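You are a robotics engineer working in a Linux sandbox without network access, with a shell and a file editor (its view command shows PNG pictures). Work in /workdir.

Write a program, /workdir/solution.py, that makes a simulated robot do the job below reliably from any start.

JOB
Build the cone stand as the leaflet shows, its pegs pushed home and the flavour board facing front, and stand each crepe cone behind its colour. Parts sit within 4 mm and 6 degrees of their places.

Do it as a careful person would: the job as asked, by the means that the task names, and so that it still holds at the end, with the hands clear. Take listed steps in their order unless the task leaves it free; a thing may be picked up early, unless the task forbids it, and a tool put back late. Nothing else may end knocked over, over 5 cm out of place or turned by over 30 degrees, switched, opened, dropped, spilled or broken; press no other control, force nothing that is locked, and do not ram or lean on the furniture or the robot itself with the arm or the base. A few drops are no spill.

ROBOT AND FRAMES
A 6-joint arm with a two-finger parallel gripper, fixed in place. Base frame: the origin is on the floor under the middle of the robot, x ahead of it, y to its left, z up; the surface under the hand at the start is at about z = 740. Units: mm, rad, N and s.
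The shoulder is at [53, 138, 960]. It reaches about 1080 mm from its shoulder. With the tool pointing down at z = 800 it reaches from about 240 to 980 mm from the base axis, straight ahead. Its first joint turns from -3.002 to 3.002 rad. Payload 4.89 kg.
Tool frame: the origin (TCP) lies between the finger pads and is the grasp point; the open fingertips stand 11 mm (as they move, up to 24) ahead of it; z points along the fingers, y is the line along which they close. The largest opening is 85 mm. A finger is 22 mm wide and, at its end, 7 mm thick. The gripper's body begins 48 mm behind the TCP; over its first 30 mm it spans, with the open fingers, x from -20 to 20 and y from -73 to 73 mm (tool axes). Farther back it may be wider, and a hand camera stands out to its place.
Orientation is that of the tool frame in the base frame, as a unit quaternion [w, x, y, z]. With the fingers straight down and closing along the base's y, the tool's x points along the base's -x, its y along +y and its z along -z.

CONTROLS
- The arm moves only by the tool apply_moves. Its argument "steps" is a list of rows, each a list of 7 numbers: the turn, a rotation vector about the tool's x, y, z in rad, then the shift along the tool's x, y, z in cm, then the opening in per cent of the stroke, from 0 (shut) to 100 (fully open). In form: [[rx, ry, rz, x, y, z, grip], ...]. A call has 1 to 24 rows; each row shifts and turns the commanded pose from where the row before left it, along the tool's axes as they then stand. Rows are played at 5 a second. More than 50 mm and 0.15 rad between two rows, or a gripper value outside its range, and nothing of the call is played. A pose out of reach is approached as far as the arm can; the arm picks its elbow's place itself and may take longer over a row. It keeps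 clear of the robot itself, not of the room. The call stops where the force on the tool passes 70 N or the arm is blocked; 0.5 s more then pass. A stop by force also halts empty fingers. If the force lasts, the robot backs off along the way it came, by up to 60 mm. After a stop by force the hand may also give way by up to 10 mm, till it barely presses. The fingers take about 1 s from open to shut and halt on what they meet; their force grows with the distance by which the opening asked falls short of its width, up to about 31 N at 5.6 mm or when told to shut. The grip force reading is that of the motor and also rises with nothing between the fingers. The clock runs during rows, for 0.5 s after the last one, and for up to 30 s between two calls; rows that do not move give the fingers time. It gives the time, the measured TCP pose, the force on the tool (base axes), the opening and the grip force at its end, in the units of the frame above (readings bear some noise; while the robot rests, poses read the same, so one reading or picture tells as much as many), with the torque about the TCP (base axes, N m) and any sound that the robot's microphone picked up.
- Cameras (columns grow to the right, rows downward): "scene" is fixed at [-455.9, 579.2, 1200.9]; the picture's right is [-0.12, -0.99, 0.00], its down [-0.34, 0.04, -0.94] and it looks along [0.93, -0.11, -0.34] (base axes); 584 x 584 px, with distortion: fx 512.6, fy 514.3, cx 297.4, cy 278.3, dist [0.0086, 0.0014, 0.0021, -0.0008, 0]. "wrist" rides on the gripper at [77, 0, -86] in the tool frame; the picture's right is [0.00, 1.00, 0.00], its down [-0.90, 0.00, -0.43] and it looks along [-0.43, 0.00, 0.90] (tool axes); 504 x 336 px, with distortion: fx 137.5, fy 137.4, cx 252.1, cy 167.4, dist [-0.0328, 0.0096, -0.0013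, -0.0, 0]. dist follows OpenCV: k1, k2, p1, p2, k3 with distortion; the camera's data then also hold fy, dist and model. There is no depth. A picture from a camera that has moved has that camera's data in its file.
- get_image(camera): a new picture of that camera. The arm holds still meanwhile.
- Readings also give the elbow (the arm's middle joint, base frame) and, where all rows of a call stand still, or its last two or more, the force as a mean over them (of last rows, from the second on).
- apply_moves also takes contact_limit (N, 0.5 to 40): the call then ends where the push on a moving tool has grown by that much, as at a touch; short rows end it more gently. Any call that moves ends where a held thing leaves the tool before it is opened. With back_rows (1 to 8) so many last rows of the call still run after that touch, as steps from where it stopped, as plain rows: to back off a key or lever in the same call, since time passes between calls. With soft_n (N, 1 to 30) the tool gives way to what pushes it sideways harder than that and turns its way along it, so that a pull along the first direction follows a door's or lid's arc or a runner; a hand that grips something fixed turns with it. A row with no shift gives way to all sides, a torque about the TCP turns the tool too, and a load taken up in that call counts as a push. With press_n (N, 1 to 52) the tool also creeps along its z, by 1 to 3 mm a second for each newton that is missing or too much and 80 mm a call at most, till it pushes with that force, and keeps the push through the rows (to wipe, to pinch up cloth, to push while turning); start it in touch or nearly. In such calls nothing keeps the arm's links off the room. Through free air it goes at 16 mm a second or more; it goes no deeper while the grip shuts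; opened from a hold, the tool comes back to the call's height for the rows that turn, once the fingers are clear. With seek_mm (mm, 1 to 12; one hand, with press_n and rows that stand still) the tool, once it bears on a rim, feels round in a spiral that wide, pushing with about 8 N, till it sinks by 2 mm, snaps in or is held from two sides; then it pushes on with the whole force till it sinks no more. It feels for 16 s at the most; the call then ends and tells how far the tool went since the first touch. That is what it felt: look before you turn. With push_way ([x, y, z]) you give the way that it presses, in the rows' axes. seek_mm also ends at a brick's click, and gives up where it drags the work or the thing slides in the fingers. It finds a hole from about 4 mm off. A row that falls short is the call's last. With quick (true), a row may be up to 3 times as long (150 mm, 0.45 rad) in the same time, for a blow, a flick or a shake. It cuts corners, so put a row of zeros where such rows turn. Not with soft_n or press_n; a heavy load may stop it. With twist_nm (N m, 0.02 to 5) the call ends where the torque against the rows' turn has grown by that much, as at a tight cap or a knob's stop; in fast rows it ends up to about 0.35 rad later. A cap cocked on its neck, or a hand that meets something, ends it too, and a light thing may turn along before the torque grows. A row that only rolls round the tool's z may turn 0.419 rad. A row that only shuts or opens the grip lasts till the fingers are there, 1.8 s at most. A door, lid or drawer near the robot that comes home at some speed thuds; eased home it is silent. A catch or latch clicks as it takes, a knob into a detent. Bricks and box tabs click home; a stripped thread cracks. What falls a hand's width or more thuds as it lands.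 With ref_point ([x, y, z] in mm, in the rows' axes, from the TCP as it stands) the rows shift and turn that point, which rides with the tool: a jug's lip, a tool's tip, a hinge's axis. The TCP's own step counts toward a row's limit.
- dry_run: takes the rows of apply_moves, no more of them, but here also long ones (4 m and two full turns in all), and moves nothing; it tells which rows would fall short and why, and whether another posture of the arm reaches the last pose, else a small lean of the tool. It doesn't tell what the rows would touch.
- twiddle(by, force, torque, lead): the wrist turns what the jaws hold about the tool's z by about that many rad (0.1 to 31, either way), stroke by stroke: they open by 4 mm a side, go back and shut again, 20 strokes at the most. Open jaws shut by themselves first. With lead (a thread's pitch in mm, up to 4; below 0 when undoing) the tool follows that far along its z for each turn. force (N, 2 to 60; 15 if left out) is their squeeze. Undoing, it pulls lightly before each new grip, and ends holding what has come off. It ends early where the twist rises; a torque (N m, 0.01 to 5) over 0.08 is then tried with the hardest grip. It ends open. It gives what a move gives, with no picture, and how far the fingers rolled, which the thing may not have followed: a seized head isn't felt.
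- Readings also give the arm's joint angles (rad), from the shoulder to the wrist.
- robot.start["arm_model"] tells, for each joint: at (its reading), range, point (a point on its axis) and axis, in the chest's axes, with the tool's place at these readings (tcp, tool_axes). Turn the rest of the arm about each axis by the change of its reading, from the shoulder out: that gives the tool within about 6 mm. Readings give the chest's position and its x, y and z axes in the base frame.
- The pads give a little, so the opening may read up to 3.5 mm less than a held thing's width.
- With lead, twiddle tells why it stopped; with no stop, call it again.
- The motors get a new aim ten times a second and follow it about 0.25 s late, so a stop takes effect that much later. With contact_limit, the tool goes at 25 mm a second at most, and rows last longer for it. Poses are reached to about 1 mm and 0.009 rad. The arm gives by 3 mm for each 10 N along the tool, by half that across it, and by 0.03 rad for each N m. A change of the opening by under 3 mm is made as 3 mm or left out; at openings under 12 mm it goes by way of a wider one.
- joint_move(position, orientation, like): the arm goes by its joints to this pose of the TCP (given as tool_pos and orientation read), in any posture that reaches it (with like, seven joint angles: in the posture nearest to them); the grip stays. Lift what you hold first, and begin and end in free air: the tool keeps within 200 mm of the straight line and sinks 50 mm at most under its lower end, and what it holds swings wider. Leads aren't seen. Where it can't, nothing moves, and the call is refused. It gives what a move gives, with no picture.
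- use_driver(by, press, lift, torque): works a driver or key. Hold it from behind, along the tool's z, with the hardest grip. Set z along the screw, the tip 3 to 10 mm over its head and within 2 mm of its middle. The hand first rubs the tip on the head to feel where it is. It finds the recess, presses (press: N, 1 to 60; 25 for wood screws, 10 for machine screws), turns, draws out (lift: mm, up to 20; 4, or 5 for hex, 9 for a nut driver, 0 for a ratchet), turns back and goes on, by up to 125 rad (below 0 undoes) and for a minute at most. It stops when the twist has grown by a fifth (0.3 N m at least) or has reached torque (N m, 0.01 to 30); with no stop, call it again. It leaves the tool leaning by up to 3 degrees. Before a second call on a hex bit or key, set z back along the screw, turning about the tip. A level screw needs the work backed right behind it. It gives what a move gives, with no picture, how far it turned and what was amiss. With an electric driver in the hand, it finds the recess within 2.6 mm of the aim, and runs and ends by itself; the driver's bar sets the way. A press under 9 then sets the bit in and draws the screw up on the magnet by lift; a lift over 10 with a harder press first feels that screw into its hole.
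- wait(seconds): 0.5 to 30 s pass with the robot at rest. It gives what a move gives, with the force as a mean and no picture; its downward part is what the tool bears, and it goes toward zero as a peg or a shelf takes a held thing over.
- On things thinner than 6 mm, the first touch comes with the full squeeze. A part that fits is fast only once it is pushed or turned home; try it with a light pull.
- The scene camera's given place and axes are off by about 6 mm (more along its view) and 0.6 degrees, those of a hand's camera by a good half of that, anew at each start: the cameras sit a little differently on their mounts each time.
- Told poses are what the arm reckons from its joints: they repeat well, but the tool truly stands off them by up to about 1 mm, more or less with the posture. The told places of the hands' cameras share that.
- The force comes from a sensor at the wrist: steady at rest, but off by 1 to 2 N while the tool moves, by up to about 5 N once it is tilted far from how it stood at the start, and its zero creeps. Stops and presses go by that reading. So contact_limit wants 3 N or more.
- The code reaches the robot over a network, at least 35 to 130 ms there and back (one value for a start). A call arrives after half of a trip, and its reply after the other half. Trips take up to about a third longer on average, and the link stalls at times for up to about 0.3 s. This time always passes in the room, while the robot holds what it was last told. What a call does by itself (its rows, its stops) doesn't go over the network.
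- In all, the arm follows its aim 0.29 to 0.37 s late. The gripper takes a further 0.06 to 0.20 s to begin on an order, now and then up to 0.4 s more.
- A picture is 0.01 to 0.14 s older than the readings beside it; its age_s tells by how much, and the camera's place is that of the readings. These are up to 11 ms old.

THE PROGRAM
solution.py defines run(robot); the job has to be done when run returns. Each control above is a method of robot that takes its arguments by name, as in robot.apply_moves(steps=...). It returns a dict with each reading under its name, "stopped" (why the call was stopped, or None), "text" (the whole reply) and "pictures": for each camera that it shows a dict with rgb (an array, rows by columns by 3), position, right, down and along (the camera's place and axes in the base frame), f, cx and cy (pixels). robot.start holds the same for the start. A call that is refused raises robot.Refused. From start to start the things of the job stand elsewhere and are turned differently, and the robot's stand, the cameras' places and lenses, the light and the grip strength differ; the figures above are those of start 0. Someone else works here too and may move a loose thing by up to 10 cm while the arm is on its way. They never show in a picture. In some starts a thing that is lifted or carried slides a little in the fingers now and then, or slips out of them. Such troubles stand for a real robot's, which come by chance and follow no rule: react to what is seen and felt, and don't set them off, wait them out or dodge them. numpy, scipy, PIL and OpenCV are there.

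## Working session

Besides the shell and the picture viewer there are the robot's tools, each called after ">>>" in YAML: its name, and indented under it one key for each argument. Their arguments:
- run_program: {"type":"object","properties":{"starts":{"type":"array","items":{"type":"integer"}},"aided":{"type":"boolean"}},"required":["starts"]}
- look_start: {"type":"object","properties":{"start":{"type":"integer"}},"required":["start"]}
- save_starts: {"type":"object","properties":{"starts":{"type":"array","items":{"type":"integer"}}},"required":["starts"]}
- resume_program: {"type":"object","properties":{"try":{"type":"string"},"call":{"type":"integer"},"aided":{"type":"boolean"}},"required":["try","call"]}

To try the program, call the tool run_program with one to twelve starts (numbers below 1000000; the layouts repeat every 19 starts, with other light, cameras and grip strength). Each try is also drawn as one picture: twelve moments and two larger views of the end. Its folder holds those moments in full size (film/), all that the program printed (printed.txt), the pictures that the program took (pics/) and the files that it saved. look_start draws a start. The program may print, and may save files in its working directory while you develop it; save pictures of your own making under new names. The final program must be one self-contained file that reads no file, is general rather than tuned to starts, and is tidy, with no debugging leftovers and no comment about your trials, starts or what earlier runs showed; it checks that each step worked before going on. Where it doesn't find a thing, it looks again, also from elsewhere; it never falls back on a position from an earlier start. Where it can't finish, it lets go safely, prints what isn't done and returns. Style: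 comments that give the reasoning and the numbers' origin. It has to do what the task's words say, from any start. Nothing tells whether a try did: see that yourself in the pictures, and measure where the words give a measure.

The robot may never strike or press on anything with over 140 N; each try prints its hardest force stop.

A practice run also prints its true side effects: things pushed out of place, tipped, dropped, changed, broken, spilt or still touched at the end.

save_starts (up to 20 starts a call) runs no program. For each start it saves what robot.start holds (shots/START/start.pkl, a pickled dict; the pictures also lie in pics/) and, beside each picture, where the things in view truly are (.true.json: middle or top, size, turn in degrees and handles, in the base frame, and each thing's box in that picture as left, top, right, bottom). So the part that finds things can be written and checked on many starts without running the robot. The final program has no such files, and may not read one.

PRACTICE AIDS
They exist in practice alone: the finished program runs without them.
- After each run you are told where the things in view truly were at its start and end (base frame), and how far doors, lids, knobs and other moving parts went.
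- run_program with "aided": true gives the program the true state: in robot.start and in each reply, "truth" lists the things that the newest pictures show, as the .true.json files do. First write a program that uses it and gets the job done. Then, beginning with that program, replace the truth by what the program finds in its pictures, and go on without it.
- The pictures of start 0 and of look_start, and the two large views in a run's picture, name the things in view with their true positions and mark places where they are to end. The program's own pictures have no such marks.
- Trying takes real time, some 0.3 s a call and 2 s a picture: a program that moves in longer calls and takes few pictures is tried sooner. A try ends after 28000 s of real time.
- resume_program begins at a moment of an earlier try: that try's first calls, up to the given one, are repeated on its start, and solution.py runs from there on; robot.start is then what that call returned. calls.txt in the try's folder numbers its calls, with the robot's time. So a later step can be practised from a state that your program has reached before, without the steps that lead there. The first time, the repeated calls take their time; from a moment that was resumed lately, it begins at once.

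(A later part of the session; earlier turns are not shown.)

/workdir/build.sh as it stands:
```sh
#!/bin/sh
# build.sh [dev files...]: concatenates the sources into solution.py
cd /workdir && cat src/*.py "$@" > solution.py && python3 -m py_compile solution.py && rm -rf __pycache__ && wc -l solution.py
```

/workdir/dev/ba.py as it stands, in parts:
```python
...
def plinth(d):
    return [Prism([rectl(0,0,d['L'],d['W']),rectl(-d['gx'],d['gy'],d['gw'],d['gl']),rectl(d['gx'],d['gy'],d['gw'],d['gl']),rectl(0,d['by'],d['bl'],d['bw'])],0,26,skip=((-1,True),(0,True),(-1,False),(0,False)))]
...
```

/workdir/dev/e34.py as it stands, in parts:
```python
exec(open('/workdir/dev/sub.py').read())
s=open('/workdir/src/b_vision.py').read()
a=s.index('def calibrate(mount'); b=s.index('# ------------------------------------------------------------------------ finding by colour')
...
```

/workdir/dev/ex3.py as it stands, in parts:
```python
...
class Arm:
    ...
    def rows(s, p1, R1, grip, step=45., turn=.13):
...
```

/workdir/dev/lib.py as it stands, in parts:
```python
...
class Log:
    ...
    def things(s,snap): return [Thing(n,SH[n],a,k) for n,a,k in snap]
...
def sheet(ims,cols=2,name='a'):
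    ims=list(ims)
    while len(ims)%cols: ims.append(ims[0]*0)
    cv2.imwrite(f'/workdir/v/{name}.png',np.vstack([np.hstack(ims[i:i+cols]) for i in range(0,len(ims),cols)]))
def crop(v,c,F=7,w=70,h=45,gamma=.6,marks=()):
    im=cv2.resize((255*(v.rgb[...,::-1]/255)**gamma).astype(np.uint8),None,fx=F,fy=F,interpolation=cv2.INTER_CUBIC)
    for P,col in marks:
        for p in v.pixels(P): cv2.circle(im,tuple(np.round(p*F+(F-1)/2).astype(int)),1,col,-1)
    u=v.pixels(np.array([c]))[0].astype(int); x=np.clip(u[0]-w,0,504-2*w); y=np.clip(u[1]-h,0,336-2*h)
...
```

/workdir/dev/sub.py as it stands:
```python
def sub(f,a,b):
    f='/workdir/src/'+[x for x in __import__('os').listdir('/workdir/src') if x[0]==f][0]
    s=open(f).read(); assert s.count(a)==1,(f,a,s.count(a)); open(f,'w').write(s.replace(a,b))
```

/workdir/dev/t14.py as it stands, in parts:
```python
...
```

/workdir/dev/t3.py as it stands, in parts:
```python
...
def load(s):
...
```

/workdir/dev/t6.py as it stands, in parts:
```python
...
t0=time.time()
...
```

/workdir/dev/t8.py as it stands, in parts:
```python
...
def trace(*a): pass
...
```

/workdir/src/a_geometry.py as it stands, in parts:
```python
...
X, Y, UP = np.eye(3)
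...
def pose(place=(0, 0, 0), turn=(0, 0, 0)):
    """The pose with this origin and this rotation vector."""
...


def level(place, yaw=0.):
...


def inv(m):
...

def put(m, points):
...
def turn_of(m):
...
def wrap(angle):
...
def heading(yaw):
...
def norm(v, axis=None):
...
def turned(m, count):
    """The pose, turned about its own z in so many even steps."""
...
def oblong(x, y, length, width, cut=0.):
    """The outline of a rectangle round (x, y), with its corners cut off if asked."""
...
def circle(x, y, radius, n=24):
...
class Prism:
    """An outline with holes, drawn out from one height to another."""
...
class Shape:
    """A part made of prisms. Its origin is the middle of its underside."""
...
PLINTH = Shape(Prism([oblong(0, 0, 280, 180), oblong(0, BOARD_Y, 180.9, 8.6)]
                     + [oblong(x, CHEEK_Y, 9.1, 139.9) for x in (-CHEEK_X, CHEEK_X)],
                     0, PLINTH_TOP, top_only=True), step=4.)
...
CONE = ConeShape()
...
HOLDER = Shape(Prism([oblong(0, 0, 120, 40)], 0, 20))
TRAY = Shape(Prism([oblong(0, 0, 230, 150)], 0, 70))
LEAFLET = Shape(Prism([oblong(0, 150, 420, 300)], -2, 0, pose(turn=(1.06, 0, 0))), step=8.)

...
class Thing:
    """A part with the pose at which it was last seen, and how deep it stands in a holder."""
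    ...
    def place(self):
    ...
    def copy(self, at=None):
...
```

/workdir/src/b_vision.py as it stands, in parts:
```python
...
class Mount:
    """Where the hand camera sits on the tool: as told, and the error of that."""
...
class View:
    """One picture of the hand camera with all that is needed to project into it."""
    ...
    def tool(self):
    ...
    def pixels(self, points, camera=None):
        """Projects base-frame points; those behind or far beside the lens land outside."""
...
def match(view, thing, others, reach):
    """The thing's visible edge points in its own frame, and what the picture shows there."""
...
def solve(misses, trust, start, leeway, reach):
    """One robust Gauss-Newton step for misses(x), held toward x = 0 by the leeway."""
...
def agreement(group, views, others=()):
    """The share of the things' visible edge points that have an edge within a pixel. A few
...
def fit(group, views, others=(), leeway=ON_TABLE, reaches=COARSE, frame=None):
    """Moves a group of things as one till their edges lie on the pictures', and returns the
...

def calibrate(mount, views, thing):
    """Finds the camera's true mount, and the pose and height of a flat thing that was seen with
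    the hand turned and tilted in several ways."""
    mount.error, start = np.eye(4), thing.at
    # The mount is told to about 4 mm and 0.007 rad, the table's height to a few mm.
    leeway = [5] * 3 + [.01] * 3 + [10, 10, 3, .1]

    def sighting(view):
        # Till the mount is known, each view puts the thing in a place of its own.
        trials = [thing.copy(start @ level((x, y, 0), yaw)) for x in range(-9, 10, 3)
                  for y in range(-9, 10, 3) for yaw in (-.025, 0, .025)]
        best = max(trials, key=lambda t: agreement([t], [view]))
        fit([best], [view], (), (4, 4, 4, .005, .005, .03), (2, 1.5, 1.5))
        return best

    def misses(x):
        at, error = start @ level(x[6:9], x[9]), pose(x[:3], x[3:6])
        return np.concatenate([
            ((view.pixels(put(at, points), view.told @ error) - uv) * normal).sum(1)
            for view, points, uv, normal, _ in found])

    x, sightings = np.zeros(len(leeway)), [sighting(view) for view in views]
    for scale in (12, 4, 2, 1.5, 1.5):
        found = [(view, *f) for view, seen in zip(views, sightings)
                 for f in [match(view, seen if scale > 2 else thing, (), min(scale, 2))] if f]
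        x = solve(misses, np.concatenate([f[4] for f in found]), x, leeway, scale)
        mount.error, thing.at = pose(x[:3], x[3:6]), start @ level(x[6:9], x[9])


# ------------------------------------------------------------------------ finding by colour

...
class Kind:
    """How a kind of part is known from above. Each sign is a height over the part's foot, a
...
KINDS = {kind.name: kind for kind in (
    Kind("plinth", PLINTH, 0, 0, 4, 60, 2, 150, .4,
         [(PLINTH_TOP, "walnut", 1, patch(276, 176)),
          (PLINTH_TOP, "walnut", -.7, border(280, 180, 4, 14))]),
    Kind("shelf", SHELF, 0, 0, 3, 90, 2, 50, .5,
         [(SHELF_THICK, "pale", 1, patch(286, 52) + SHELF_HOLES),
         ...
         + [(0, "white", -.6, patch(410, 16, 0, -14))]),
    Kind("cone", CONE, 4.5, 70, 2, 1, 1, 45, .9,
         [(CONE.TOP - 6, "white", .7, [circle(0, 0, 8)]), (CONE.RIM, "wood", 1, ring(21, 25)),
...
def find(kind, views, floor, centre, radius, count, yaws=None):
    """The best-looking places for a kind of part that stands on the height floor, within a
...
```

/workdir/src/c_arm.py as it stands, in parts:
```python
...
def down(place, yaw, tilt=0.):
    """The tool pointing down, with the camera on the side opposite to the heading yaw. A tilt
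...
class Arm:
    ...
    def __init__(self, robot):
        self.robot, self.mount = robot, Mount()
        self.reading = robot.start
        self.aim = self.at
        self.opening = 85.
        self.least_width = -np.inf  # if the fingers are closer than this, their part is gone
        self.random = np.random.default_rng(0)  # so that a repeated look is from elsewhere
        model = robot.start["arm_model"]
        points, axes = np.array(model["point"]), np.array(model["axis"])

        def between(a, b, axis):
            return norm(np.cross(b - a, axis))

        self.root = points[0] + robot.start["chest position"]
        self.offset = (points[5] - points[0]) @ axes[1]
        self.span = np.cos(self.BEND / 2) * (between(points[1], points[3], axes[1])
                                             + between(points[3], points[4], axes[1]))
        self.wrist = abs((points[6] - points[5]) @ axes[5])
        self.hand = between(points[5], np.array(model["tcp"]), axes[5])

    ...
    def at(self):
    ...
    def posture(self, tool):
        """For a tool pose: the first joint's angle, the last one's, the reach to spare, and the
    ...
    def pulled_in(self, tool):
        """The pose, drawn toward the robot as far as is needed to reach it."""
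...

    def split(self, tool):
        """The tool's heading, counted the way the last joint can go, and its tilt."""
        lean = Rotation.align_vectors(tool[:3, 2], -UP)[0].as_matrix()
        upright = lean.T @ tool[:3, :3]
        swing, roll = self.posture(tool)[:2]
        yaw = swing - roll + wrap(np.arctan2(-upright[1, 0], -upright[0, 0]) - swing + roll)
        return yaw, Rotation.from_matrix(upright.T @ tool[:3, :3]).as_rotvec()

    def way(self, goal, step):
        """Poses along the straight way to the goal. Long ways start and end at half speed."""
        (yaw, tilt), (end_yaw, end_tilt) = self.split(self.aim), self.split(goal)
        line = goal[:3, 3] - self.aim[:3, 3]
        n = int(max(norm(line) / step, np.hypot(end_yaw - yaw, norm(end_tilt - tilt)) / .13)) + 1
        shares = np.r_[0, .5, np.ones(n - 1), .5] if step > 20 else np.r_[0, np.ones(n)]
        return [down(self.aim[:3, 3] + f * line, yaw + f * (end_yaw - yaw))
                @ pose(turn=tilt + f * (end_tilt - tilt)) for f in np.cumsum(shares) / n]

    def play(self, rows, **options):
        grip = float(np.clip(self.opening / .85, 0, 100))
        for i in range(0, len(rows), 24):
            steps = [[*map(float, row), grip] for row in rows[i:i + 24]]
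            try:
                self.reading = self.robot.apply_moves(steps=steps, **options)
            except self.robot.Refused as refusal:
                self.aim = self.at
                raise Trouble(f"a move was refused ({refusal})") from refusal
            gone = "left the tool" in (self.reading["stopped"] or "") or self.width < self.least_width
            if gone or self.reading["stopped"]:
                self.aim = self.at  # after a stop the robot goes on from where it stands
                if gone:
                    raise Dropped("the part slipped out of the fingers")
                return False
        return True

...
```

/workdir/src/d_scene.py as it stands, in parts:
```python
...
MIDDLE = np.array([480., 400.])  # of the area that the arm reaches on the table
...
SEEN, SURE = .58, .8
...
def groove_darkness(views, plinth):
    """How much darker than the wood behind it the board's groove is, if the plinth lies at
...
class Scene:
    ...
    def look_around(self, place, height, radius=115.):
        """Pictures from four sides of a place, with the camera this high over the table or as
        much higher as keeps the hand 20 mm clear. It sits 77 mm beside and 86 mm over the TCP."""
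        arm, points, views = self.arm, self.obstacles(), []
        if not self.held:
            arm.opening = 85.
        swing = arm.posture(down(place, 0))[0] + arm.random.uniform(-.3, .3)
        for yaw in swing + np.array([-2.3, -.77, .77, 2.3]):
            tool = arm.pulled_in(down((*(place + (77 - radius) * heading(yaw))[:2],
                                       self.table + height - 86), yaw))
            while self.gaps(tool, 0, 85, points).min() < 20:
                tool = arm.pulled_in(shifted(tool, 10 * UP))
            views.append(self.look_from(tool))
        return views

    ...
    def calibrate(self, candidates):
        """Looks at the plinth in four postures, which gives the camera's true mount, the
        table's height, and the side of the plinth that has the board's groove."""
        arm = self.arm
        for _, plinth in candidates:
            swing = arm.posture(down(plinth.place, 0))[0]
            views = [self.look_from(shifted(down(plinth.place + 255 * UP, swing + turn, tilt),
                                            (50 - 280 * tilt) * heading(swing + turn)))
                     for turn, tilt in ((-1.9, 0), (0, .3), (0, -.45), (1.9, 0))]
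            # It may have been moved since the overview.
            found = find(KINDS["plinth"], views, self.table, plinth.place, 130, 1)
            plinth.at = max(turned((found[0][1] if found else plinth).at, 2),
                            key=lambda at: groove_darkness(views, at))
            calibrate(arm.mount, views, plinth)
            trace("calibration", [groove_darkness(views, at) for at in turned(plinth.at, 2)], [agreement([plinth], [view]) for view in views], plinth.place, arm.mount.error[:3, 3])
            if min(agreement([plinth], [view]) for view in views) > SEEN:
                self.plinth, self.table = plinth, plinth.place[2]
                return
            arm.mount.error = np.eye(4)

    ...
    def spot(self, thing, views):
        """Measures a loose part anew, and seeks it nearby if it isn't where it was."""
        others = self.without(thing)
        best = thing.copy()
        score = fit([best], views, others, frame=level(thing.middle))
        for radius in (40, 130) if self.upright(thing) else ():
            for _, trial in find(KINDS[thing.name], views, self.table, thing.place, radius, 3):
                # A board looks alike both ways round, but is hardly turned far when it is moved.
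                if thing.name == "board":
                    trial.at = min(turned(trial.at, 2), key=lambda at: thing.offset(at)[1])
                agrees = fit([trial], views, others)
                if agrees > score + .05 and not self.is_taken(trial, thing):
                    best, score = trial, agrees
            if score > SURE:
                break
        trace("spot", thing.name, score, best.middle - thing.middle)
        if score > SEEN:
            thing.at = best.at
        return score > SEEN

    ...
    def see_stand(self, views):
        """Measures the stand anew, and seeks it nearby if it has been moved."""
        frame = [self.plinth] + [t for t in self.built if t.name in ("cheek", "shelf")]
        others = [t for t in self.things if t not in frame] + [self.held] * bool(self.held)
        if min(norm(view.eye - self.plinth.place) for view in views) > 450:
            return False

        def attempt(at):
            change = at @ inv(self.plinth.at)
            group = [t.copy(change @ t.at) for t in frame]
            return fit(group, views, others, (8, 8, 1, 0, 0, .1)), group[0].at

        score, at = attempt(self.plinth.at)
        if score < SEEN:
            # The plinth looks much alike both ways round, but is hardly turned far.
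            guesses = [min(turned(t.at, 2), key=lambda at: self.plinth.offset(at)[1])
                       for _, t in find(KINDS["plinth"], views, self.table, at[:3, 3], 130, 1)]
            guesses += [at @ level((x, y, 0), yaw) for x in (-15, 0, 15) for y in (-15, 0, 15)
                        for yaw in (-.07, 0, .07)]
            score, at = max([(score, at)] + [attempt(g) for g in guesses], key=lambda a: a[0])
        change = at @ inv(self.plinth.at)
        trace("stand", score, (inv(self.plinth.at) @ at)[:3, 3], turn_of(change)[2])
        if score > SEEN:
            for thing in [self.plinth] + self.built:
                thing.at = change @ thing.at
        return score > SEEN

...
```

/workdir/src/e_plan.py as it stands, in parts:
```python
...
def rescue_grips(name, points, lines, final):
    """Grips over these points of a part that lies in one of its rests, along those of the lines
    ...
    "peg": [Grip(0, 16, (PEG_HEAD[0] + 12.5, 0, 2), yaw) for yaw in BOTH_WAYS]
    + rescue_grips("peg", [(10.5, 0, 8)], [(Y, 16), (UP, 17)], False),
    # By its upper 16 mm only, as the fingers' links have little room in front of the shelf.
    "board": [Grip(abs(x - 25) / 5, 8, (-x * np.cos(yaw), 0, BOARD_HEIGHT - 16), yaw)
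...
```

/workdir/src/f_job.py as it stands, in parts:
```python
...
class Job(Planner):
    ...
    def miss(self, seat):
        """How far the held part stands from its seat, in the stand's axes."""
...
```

```bash
cd /workdir && cat > dev/t15.py <<'EOF'
exec(open('/workdir/dev/lib.py').read())
for run in sys.argv[1:]:
    L=Log(run); m=Mount()
    V=[View(p,r,m) for p,r,_ in L.d['views'][:11]]; views=V[7:]
    tr=[t for t in L.d['views'][8][2] if 'plinth' in t['name']][0]; T=level(np.array(tr['centre'])-13*UP,np.radians(tr['yaw']))
    pl=find(KINDS['plinth'],V[:7],740,MIDDLE,620,2)[0][1]
    f=find(KINDS['plinth'],views,740,pl.place,130,1)[0][1]; f.at=max(turned(f.at,2),key=lambda at:groove_darkness(views,at))
    print(run,'start',(inv(T)@f.at)[:3,3],turn_of(inv(T)@f.at)[2])
    for view in views:
        trials = [f.copy(f.at @ level((x, y, 0), yaw)) for x in range(-9, 10, 3) for y in range(-9, 10, 3) for yaw in (-.025, 0, .025)]
        sc=[agreement([t],[view]) for t in trials]; o=np.argsort(sc)[::-1]
        for i in o[:1]:
            b=trials[i]; p0=(inv(T)@b.at)[:3,3]; q=fit([b], [view], (), (4, 4, 4, .005, .005, .03), (2, 1.5, 1.5))
            print('   %.2f'%sc[i],p0,'-> %.2f'%q,(inv(T)@b.at)[:3,3],turn_of(inv(T)@b.at)*100)
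EOF
python3 dev/t15.py 017_start5 031_start11 024_start19
```

```text
017_start5 start [2.57 1.84 0.  ] -5.8013343842454686e-08
   0.82 [ 8.57 -1.16  0.  ] -> 0.98 [ 6.95 -1.34 -2.74] [ 0.07 -0.03  0.01]
   0.89 [2.57 7.84 0.  ] -> 0.98 [ 1.47  7.62 -1.07] [0.11 0.05 0.08]
   0.88 [2.57 4.84 0.  ] -> 0.98 [ 1.47  4.8  -3.7 ] [ 0.08 -0.01 -0.22]
   0.81 [-6.43 -1.16  0.  ] -> 0.95 [-4.8  -0.82 -2.47] [0.01 0.06 0.21]
031_start11 start [0.07 1.41 0.  ] -5.2185158258253455e-08
   0.74 [ 3.07 -1.59  0.  ] -> 0.98 [ 4.12 -0.16  3.72] [-0.02 -0.05 -0.32]
   0.72 [0.07 4.41 0.  ] -> 0.95 [-1.83  3.75  4.68] [-0.05 -0.18 -0.39]
   0.79 [0.07 4.41 0.  ] -> 0.93 [-1.53  4.89  3.53] [ 0.02  0.   -0.25]
   0.67 [-2.93 -1.59  0.  ] -> 0.95 [-4.55 -1.85  4.37] [ 0.03  0.1  -0.27]
024_start19 start [0.52 3.57 0.  ] 6.411003858768435e-08
   0.82 [ 3.52 -2.43  0.  ] -> 0.99 [ 2.82 -4.04 -2.38] [-0.06 -0.18  0.05]
   0.79 [3.52 9.57 0.  ] -> 0.97 [ 2.16  8.37 -2.26] [-1.1  -0.27 -0.02]
   0.92 [3.52 6.57 0.  ] -> 0.94 [2.69 7.16 0.67] [ 0.05 -0.01 -0.01]
   0.73 [-5.48  3.57  0.  ] -> 0.94 [-7.18  2.72 -2.19] [0.03 0.13 0.03]
```

```bash
cd /workdir && cat > dev/e35.py <<'EOF'
exec(open('/workdir/dev/sub.py').read())
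sub('b','''    x, sightings = np.zeros(len(leeway)), [sighting(view) for view in views]
    for scale in (12, 4, 2, 1.5, 1.5):
        found = [(view, *f) for view, seen in zip(views, sightings)
                 for f in [match(view, seen if scale > 2 else thing, (), min(scale, 2))] if f]
        x = solve(misses, np.concatenate([f[4] for f in found]), x, leeway, scale)
        mount.error, thing.at = pose(x[:3], x[3:6]), start @ level(x[6:9], x[9])
''','''    x, sightings = np.zeros(len(leeway)), [sighting(view) for view in views]
    for scale in (6, 2, 1.5, 1.5):
        found = [(view, match(view, seen, (), min(scale, 2))) for view, seen in zip(views, sightings)]
        found = [(view, *f) for view, f in found if f]
        if found:
            x = solve(misses, np.concatenate([f[4] for f in found]), x, leeway, scale)
        mount.error, thing.at = pose(x[:3], x[3:6]), start @ level(x[6:9], x[9])
        sightings = [thing] * len(views)
''')
EOF
python3 dev/e35.py; python3 dev/t14.py 016_start6 017_start{3,5} 031_start{2,7,11} 024_start19
```

```text
016_start6 [1.05 0.09] [0.95 0.98 1.   0.94] [-0.13  4.08 -0.23] err [-0.65  0.73  0.57] 0.4 old [-0.14  4.08 -0.23] 6s
017_start3 [0.7  0.11] [0.99 0.93 0.97 0.93] [-0.77 -5.3   2.07] err [-0.34  0.3  -0.32] 0.4 old [-0.77 -5.31  2.07] 6s
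017_start5 [0.79 0.14] [0.97 0.97 0.97 0.94] [ 1.29 -1.86 -5.63] err [ 1.38 -0.52  1.04] 0.1 old [ 1.28 -1.87 -5.63] 6s
031_start2 [0.92 0.11] [0.95 1.   0.97 0.97] [1.48 0.83 0.83] err [-2.31  0.18  0.37] 0.1 old [1.48 0.83 0.83] 6s
031_start7 [1.41 0.12] [0.99 0.97 1.   1.  ] [-0.81 -0.95  1.39] err [-1.36 -0.74 -0.96] -0.2 old [-0.81 -0.95  1.39] 6s
031_start11 [0.7  0.11] [0.98 0.94 0.93 0.96] [-2.17 -1.84  0.31] err [-0.21  0.54  2.52] -0.2 old [-3.25 -2.3   4.99] 6s
024_start19 [0.81 0.07] [0.99 1.   0.93 0.94] [-0.97  5.4  -0.1 ] err [-0.14 -1.49  0.08] 0.1 old [-0.96  5.38 -0.1 ] 6s
```

```bash
cd /workdir && python3 - <<'EOF'
import json,glob,collections
Z=collections.Counter()
for f in glob.glob('shots/*/pics/*scene*.true.json')+glob.glob('shots/*/*scene*.true.json'):
    d=json.load(open(f)); d=d if isinstance(d,list) else d.get('things',d)
    for t in d:
        if 'plinth' in t['name']: Z[t['centre'][2]]+=1
print(Z)
EOF
sed -i 's|leeway = \[5\] \* 3 + \[.01\] \* 3 + \[10, 10, 3, .1\]|leeway = [5] * 3 + [.01] * 3 + [10, 10, .25, .1]|' src/b_vision.py;  python3 dev/t14.py 016_start6 017_start{3,5} 031_start{7,11}
```

```text
Counter({753.0: 39})
016_start6 [1.05 0.09] [0.95 0.99 1.   0.94] [-0.16  3.29 -0.05] err [-0.63  0.72  0.11] 0.3 old [-0.14  4.08 -0.23] 5s
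017_start3 [0.7  0.11] [0.98 0.93 0.97 0.93] [-0.74 -4.97  1.96] err [-0.34  0.3  -0.07] 0.5 old [-0.77 -5.31  2.07] 5s
017_start5 [0.77 0.13] [0.97 0.97 0.95 0.94] [ 1.4  -3.34 -5.25] err [ 1.41 -0.52  0.16] 0.0 old [ 1.28 -1.87 -5.63] 5s
031_start7 [1.41 0.12] [0.99 0.94 1.   1.  ] [-0.55  0.5   1.19] err [-1.36 -0.71 -0.16] -0.1 old [-0.81 -0.95  1.39] 5s
031_start11 [0.68 0.12] [0.98 0.95 0.9  0.95] [-2.13 -4.9   1.28] err [-0.13  0.58  0.31] -0.2 old [-3.25 -2.3   4.99] 4s
```

```bash
cd /workdir && cat > dev/t16.py <<'EOF'
exec(open('/workdir/dev/lib.py').read())
src=open('/workdir/src/b_vision.py').read(); a=src.index('def calibrate('); b=src.index('# ------------------------------------------------------------------------ finding by colour')
out={3:[],.25:[]}
for run in sys.argv[1:]:
    L=Log(run)
    held=[f for f in L.fits if f['end'][0][0] in('cheek','shelf') and f['leeway'][1]==.4]
    for lee in out:
        exec(src[a:b].replace('10, 10, .25, .1','10, 10, %g, .1'%lee))
        m=L.m; V=[L.view(i) for i in range(7,11)]
        tr=[t for t in L.d['views'][8][2] if 'plinth' in t['name']][0]; p=Thing('plinth',PLINTH,level(np.array(tr['centre'])-13*UP,np.radians(tr['yaw'])))
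        calibrate(m,V,p); row=[]
        for name in ('cheek','shelf'):
            i=min([f['views'][0] for f in held if f['end'][0][0]==name],default=None)
            if i is None: row+=[0]*4; continue
            f=max([f for f in held if f['views']==[i]],key=lambda f:f['q']); v=L.view(i); t=L.things(f['end'])[0]
            fit([t],[v],L.things(f['others']),(4,4,4,.002,.002,.03),(3,2,1.5,1.5))
            g=max([f for f in L.fits if f['views']==[i-1] and f['end'][0][0]==name],key=lambda f:f['q']); u=L.things(g['end'])[0]; w=L.view(i-1)
            u.at[2,3]=740+4*(name=='cheek'); fit([u],[w],L.things(g['others']))
            h=(inv(v.tool)@t.at)[:3,3]; lift={'cheek':40,'shelf':30}[name]
            d=v.tool[:3,:3].T@(t.place-lift*UP-u.place); pad=inv(v.tool)@t.at@np.r_[(0,37,140) if name=='cheek' else (0,0,6),1]
            row+=[d[0],pad[1],d[2],0]
        out[lee].append(row); print(run,lee,'%.1f'%(p.place[2]-740),np.array(row)[[0,1,2,4,5,6]])
for k,v in out.items(): print(k,np.mean(v,0)[[0,1,2,4,5,6]],np.std(v,0)[[0,1,2,4,5,6]])
EOF
python3 dev/t16.py 016_start{6,8} 017_start{0,1,3,4,5} 031_start{2,7,9,10,11}
```

```text
016_start6 3 0.6 [ 1.29  1.17 -1.49 -0.24  0.97 -0.73]
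016_start6 0.25 0.1 [ 1.05  1.05 -1.04 -0.17  0.87 -0.28]
016_start8 3 0.0 [-0.18 -0.03  1.03  0.02  0.01  0.19]
016_start8 0.25 0.0 [-0.18 -0.03  1.04  0.02  0.01  0.19]
017_start0 3 0.0 [-0.1  -0.31  0.69  0.04 -0.41  0.78]
017_start0 0.25 0.0 [-0.1  -0.31  0.69  0.04 -0.41  0.79]
017_start1 3 0.5 [-0.63 -0.48  0.08 -0.2  -0.51 -1.07]
017_start1 0.25 0.1 [-0.77 -0.5   0.41 -0.09 -0.52 -0.75]
017_start3 3 -0.3 [ 0.97  0.23  0.82 -0.27  0.35  0.01]
017_start3 0.25 -0.1 [ 1.07  0.29  0.66 -0.3   0.44 -0.19]
017_start4 3 -0.0 [-0.55  0.68 -0.19 -0.51  0.69 -0.07]
017_start4 0.25 -0.0 [-0.54  0.69 -0.22 -0.51  0.7  -0.09]
017_start5 3 1.0 [ 0.04 -0.64 -0.34  0.05 -0.78 -1.11]
017_start5 0.25 0.2 [-0.38 -0.55  0.27  0.19 -0.71 -0.22]
031_start2 3 0.4 [-0.37  0.7   0.58 -0.05  0.76  0.13]
031_start2 0.25 0.1 [-0.48  0.68  0.83 -0.03  0.74  0.38]
031_start7 3 -1.0 [-1.63 -0.17  1.26 -0.07 -0.24  1.1 ]
031_start7 0.25 -0.2 [-1.27  0.13  0.57 -0.2   0.05  0.45]
031_start9 3 0.0 [ 0.03 -0.63  0.46 -0.26 -0.29  0.73]
031_start9 0.25 0.0 [ 0.03 -0.63  0.46 -0.26 -0.3   0.73]
031_start10 3 1.0 [ 0.42 -0.42 -1.01  0.08 -0.55 -0.4 ]
031_start10 0.25 0.2 [ 0.09 -0.51 -0.25 -0.01 -0.63  0.31]
031_start11 3 2.5 [ 1.71  0.44 -1.6  -1.45  0.76 -0.92]
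031_start11 0.25 0.3 [ 0.41  0.12  0.98 -2.9   0.74  1.19]
3 [ 0.08  0.04  0.02 -0.24  0.06 -0.11] [0.87 0.57 0.93 0.4  0.59 0.72]
0.25 [-0.09  0.04  0.37 -0.35  0.08  0.21] [0.66 0.54 0.58 0.79 0.57 0.52]
```

```bash
cd /workdir && python3 - <<'EOF'
exec(open('/workdir/dev/lib.py').read())
L=Log('031_start0')
import glob,json
for r in ('031_start0','031_start7','017_start3','016_start6','031_start10'):
  for v in Log(r).d['views'][::-1]:
    t=[t for t in v[2] or [] if 'holder' in t['name'] or 'rack' in t['name']]
    if t: print(t); break
L=Log('031_start2'); print(len(L.d['views']))
c=np.array([800,310,770.])
sheet([crop(L.view(i),c,3,84,56,.7) for i in (36,37,38,39,40,41)],2)
EOF
```

```text
127
```

View /workdir/v/a.png

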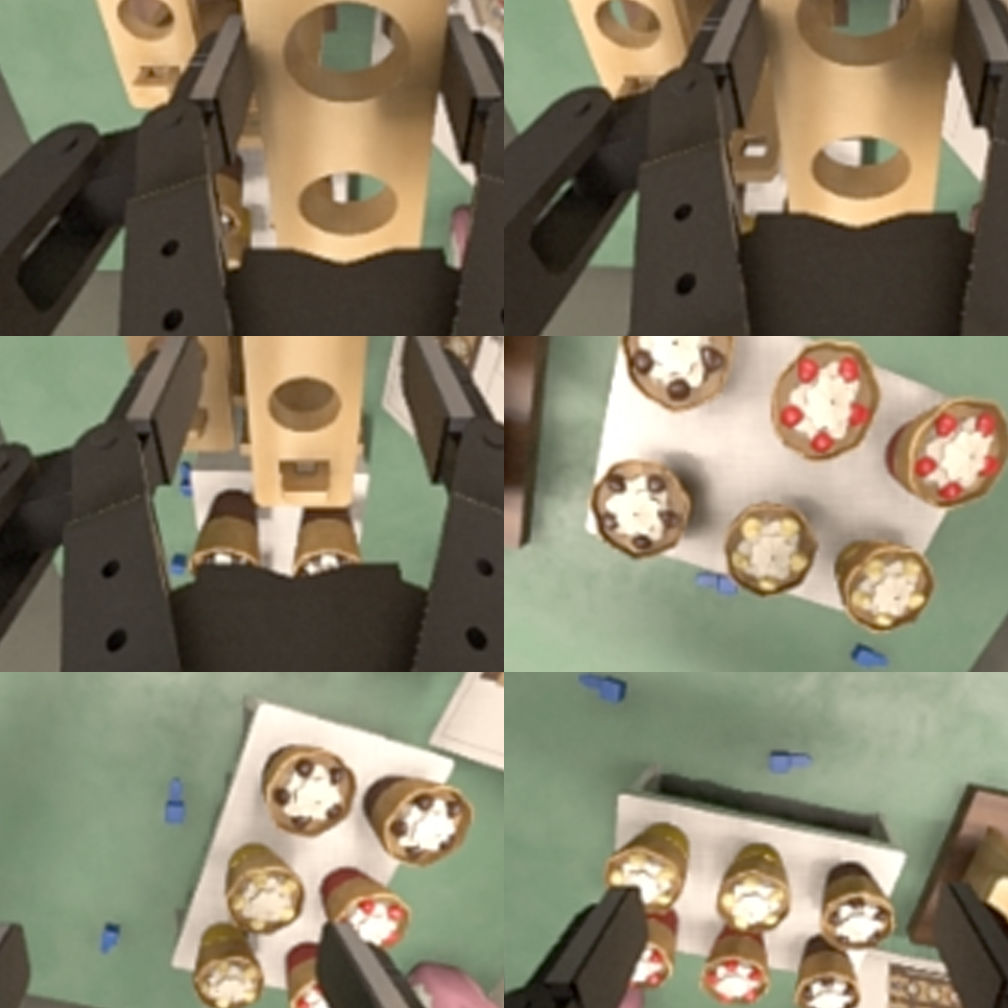

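```bash
cd /workdir && cat > dev/t17.py <<'EOF'
exec(open('/workdir/dev/lib.py').read())
from scipy.optimize import minimize
L=Log('031_start2'); f=L.fits[-1]; O=L.things(f['others']); tray=[t for t in O if t.name=='tray'][0]; O=[t for t in O if t.name!='tray']
V=[L.view(i) for i in (39,40,41,42,43,44,45,46)]
def mk(p): return Thing('tray',Shape(Prism([oblong(0,0,p[0],p[1])],p[2]-4,p[2],top_only=True),step=4.),tray.at)
best=[]
for H in (60,66,72,78,84):
  for Lx in (205,215,225,235):
    for W in (120,130,140,150):
        best.append((agreement([mk((Lx,W,H))],V[:4],O),Lx,W,H))
best.sort(reverse=True); print(best[:4])
def cost(p):
    t=mk(p); t.at=tray.at@level((p[3],p[4],0),p[5]/100); e=0;n=0
    for v in V:
        m=match(v,t,O,2)
        if m: d=((v.pixels(put(t.at,m[0]))-m[1])*m[2]).sum(1); e+=(m[3]/(1+(d/.7)**2)).sum(); n+=len(d)
    return -e/n
x0=np.r_[best[0][1:],0,0,0]; r=minimize(cost,x0,method='Nelder-Mead',options=dict(initial_simplex=np.vstack([x0,x0+np.diag([3,3,3,1,1,.5])]),maxfev=250)); print(r.x,r.fun)
p=r.x; at=tray.at@level((p[3],p[4],0),p[5]/100)
def box(x0,x1,y0,y1,z0,z1):
    s=Shape(Prism([oblong((x0+x1)/2,(y0+y1)/2,x1-x0,y1-y0)],z0,z1),step=4.); return put(at,s.rows[:,0])
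marks=[(box(-p[0]/2,p[0]/2,-p[1]/2,p[1]/2,p[2]-6,p[2]),(255,0,255))]+[(box(s*p[0]/2-3-3*s,s*p[0]/2+3-3*s,-p[1]/2,p[1]/2,0,p[2]-6),(0,0,255)) for s in (-1,1)]
sheet([crop(L.view(i),tray.place+30*UP,6,84,50,.6,marks) for i in (41,45)],1)
EOF
python3 dev/t17.py
```

```text
[(np.float64(0.8100604855135998), 225, 140, 78), (np.float64(0.7587058457051483), 225, 140, 72), (np.float64(0.7577659692792985), 225, 130, 78), (np.float64(0.7267267102063224), 225, 140, 84)]
[224.   144.1   80.11  -0.71  -1.04   1.51] -0.8894337331532579
```

View /workdir/v/a.png

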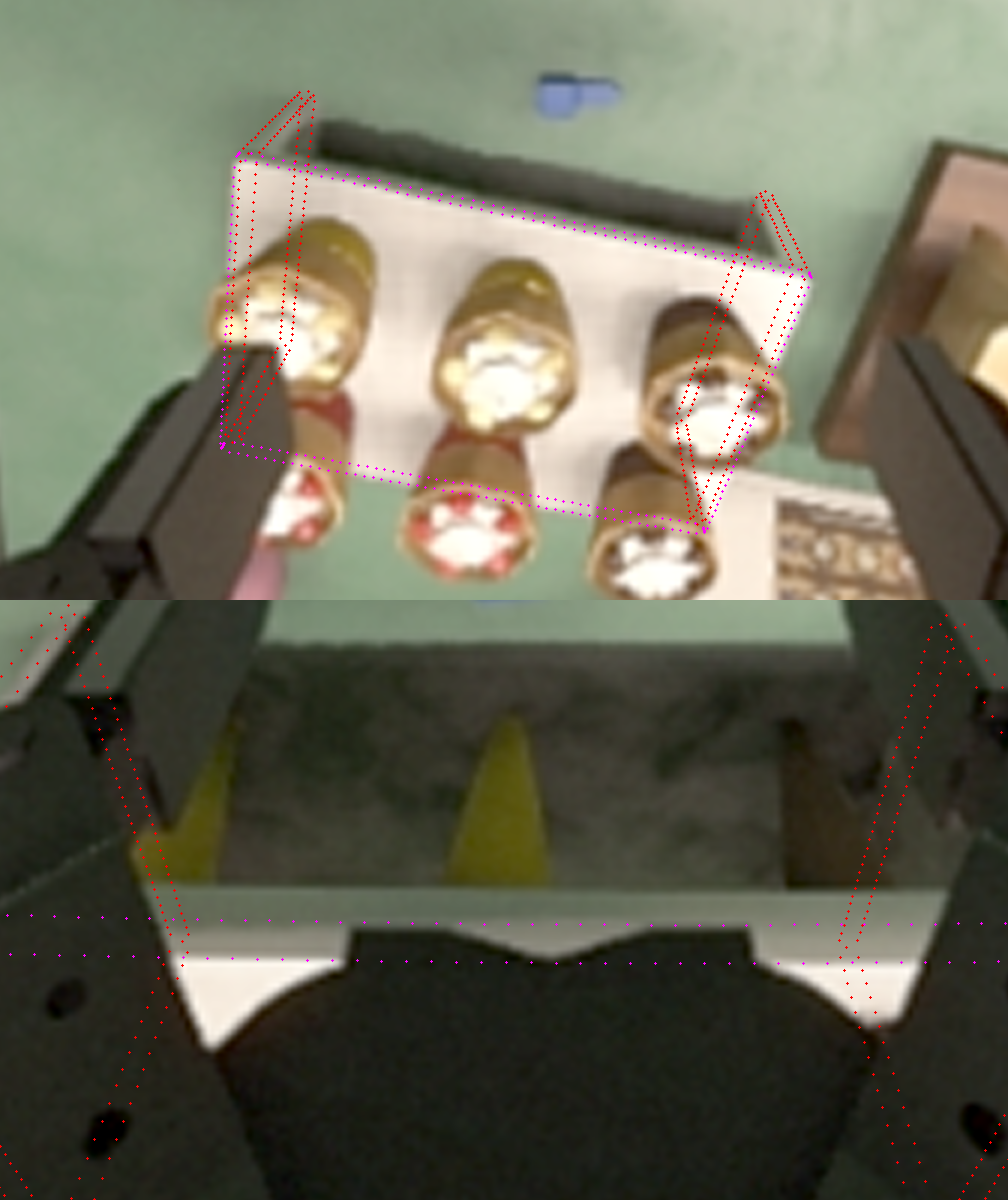

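```bash
cd /workdir && cat > dev/e36.py <<'EOF'
exec(open('/workdir/dev/sub.py').read())
sub('a','''TRAY = Shape(Prism([oblong(0, 0, 230, 150)], 0, 70))
''','''TRAY_HOLES = [(x, y) for x in (-75, 0, 75) for y in (-37, 37)]
TRAY = Shape(Prism([oblong(0, 0, 224, 144)] + [circle(*hole, 18.2) for hole in TRAY_HOLES], 70, 80),
             *[Prism([oblong(x, 0, 6, 144)], 0, 70) for x in (-109, 109)], step=5.)
''')
sub('b','''Kind("cone", CONE, 4.5, 70,''','''Kind("cone", CONE, 4.5, 75,''')
sub('b','''    # The mount is told to about 4 mm and 0.007 rad, the table's height to a few mm.
''','''    # The mount is told to about 4 mm and 0.007 rad. The table's height is held far tighter than
    # it is told, as some thousand edge points pull at it, all with the same error.
''')
sub('d','''for view in views) > SEEN:
                self.plinth''','''for view in views) > SURE:
                self.plinth''')
sub('e','''    + rescue_grips("peg", [(10.5, 0, 8)], [(Y, 16), (UP, 17)], False),''',
'''    + rescue_grips("peg", [(10.5, 0, 8)], [(Y, 16), (UP, 17)], False)
    + rescue_grips("peg", [(0, y, 5) for y in (0, -6, 6)], [(X, 37)], False),''')
sub('c','''            self.aim = self.at
            return False
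        # Rows are''','''            trace("short", miss[:3, 3], turn_of(miss), self.posture(goal)[:3], np.array(self.reading["joint angles"]), self.reading["text"][-200:].replace("\\n", " ")) if there else 0
            self.aim = self.at
            return False
        # Rows are''')
EOF
python3 dev/e36.py; python3 dev/t6.py 031_start2 2>&1 | sed -n '/survey/,$p' | cut -c1-150 | head -20;python3 dev/t6.py 031_start9 2>&1 | sed -n '/survey/,$p' | grep -A1 "plan peg" | cut -c1-150; grep -n "" runs/031_start10/calls.txt | sed -n 478,490p; python3 - <<'EOF'
import pickle
L=pickle.load(open('/workdir/runs/031_start10/log.pkl','rb'))
for p in L['points'][15:18]: print(p['reading']['text'][:700])
EOF
```

```text
survey 34.576194047927856
plan cheek 3.3306690738754696e-15 0 [-0.  0. -1.] 0
    gaps seat [ 97.  97.  99.  99.  99.  99.  99.  99. 202.] take [ 41.  40.  37.  44.  53.  99.  99.  81. 183.] 0.0s
plan cheek 1.6653345369377348e-15 0 [-0.  0. -1.] 0
    gaps seat [ 99.  99.  99.  99.  99.  99.  99.  99. 212.] take [ 99.  99.  99.  99.  99.  99.  99.  99. 280.] 0.0s
plan shelf 1.5625000000000018 0.0 [-0.  0. -1.] 0
    gaps seat [ 97.  96.  90.  90.  88.  91.  73.  60. 170.] take [  2.   8.  20.  32.  45.  71.  84.  99. 132.] 0.0s
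plan shelf 1.5625000000000049 0.0 [-0.  0. -1.] 0
    gaps seat [ 97.  96.  93.  94.  97.  99.  87.  76. 196.] take [  2.   8.  25.  39.  53.  99.  89.  99. 156.] 0.0s
plan peg 94.38383478155113 12.0 [-0.34  0.   -0.94] 80
STOP [632.4 252.5 741.6]
plan peg 8.690016166972478 0 [-0.  0. -1.] 0
    gaps seat [  2.   1.   3.   6.  14.  75.  66.  81. 159.] take [  2.   8.  20.  37.  52.  99.  84.  90. 122.] 0.0s
plan peg 6.162499999999801 0 [-0.  0. -1.] 0
    gaps seat [  2.   1.  22.  39.  54.  99.  94.  94. 189.] take [ 2.  8. 18. 17. 15. 32. 41. 88. 98.] 0.0s
plan peg 6.162500000000044 0 [-0.  0. -1.] 0
    gaps seat [  2.   1.  22.  39.  54.  99.  94.  94. 189.] take [  2.   8.  22.  38.  52.  99.  86.  99. 148.] 0.0s
plan board 12.100780788242513 4.0 [-0.  0. -1.] 0
    gaps seat [ 33.  15.  -0.  12.  27.  78.  65.  68. 165.] take [ 46.  52.  84.  99.  99.  99.  99.  99. 101.] 0.1s
plan cone 1.6653345369377348e-15 0.0 [-0.  0. -1.] 0
plan peg 94.38383478155119 12.0 [-0.34  0.   -0.94] 80
STOP [517.57 232.57 741.5 ]
plan peg 8.690016166972267 0 [-0.  0. -1.] 0
    gaps seat [  2.   1.   3.   6.  14.  75.  72.  74. 159.] take [  2.   8.  40.  49.  53.  75.  48.  99. 122.] 0.0s
plan peg 6.162499999999997 0 [-0.  0. -1.] 0
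    gaps seat [  2.   1.  22.  39.  54.  99.  94.  94. 189.] take [  2.   8.  40.  57.  45.  87.  99.  99. 130.] 0.0s
plan peg 6.1624999999996755 0 [-0.  0. -1.] 0
    gaps seat [  2.   1.  22.  39.  54.  99.  94.  94. 189.] take [  2.   8.  40.  54.  53.  79.  65.  99. 166.] 0.0s
478:478 904.6 s apply_moves
479:479 907.8 s apply_moves
480:480 908.9 s apply_moves
481:481 911.5 s apply_moves
482:482 911.7 s get_image
483:483 914.0 s apply_moves
484:484 916.5 s apply_moves
485:485 917.5 s apply_moves
486:486 918.8 s apply_moves
487:487 920.8 s apply_moves
488:488 921.7 s apply_moves
489:489 923.2 s apply_moves
490:490 924.2 s apply_moves
time_s: 917.5
tool_pos: [846.7, 307.9, 1077.8]
orientation: [-0.095, 0.545, 0.83, 0.073]
contact_force: [0.9, 0.3, -0.7]
torque: [-0.03, 0.14, 0.04]
width: 49.6
gripper_force: 0.8
joint angles: [0.147, 1.084, 0.0, 0.072, 1.108, 1.335, 1.304]
elbow: [430.1, 61.1, 1159.0]
out of reach, approached as far as the arm can: row 1 (row 1: joint 3 at its end (1 is at the shoulder); short by 10.0 mm and 0.105 rad)
joints allow a turn about the tool's z of: [1.745, -4.363]
chest position: [-0.0, -0.2, 960.1]
chest axes: [[1.0, 0.0, 0.0], [0.0, 1.0, 0.0], [0.0, 0.0, 1.0]]
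time_s: 921.7
tool_pos: [798.6, 335.0, 1077.8]
orientation: [-0.108, 0.282, 0.953, 0.042]
contact_force: [0.8, -0.1, -0.5]
torque: [0.01, 0.12, 0.0]
width: 49.6
gripper_force: 0.9
joint angles: [0.208, 1.082, 0.0, 0.044, 0.974, 1.396, 0.77]
elbow: [426.0, 84.0, 1159.8]
out of reach, approached as far as the arm can: row 1 (row 1: joint 3 at its end (1 is at the shoulder); short by 10.0 mm and 0.105 rad)
joints allow a turn about the tool's z of: [2.269, -3.665]
chest position: [-0.0, -0.2, 960.1]
chest axes: [[1.0, 0.0, 0.0], [0.0, 1.0, 0.0], [0.0, 0.0, 1.0]]
time_s: 924.2
tool_pos: [782.6, 347.2, 1076.0]
orientation: [-0.11, 0.147, 0.983, 0.031]
contact_force: [1.1, -0.2, 0.4]
torque: [0.01, 0.12, 0.01]
width: 49.6
gripper_force: 1.0
joint angles: [0.237, 1.091, 0.0, 0.021, 0.932, 1.431, 0.522]
elbow: [424.9, 94.7, 1156.1]
out of reach, approached as far as the arm can: row 1 (row 1: joint 3 at its end (1 is at the shoulder); short by 9.0 mm and 0.105 rad)
joints allow a turn about the tool's z of: [2.443, -3.491]
chest position: [-0.0, -0.2, 960.1]
chest axes: [[1.0, 0.0, 0.0], [0.0, 1.0, 0.0], [0.0, 0.0, 1.0]]
```

```bash
cd /workdir && cat > dev/e37.py <<'EOF'
exec(open('/workdir/dev/sub.py').read())
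s=open('/workdir/src/c_arm.py').read()
a=s.index('    def split(self'); b=s.index('    def play(')
s=s[:a]+'''    def split(self, tool):
        """The tool's heading, counted the way the last joint can go, and its lean."""
        lean = Rotation.align_vectors(tool[:3, 2], -UP)[0]
        upright = lean.as_matrix().T @ tool[:3, :3]
        swing, roll = self.posture(tool)[:2]
        yaw = swing - roll + wrap(np.arctan2(-upright[1, 0], -upright[0, 0]) - swing + roll)
        return yaw, lean.as_rotvec()

    def way(self, goal, step):
        """Poses along the straight way to the goal. The lean is blended in the base frame, so
        the wrist goes straight too and stays in reach. Long ways start and end at half speed."""
        (yaw, lean), (end_yaw, end_lean) = self.split(self.aim), self.split(goal)
        line = goal[:3, 3] - self.aim[:3, 3]
        n = int(max(norm(line) / step, (abs(end_yaw - yaw) + norm(end_lean - lean)) / .135)) + 1
        shares = np.r_[0, .5, np.ones(n - 1), .5] if step > 20 else np.r_[0, np.ones(n)]
        return [pose(self.aim[:3, 3] + f * line, lean + f * (end_lean - lean))
                @ down(0 * UP, yaw + f * (end_yaw - yaw)) for f in np.cumsum(shares) / n]

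'''+s[b:]
open('/workdir/src/c_arm.py','w').write(s)
sub('d','''            tool = arm.pulled_in(down((*(place + (77 - radius) * heading(yaw))[:2],
                                       self.table + height - 86), yaw))
''','''            # A held part fills the picture's middle, so the place is then passed on one side.
            offset = put(level(0, yaw), (77 - radius, 120 * bool(self.held), 0))
            tool = arm.pulled_in(down((*(place + offset)[:2], self.table + height - 86), yaw))
''')
sub('d','''        trace("spot", thing.name, score, best.middle - thing.middle)
''','''        trace("MOVED" if score > SEEN and norm(best.middle - thing.middle) > 9 else "spot", thing.name, score, best.middle - thing.middle)
''')
sub('d','''        trace("stand", score,''','''        trace("STAND" if score > SEEN and norm(at[:3, 3] - self.plinth.place) > 6 else "stand", score,''')
EOF
python3 dev/e37.py && ./build.sh dev/hook.py
```

```text
2197 solution.py
```

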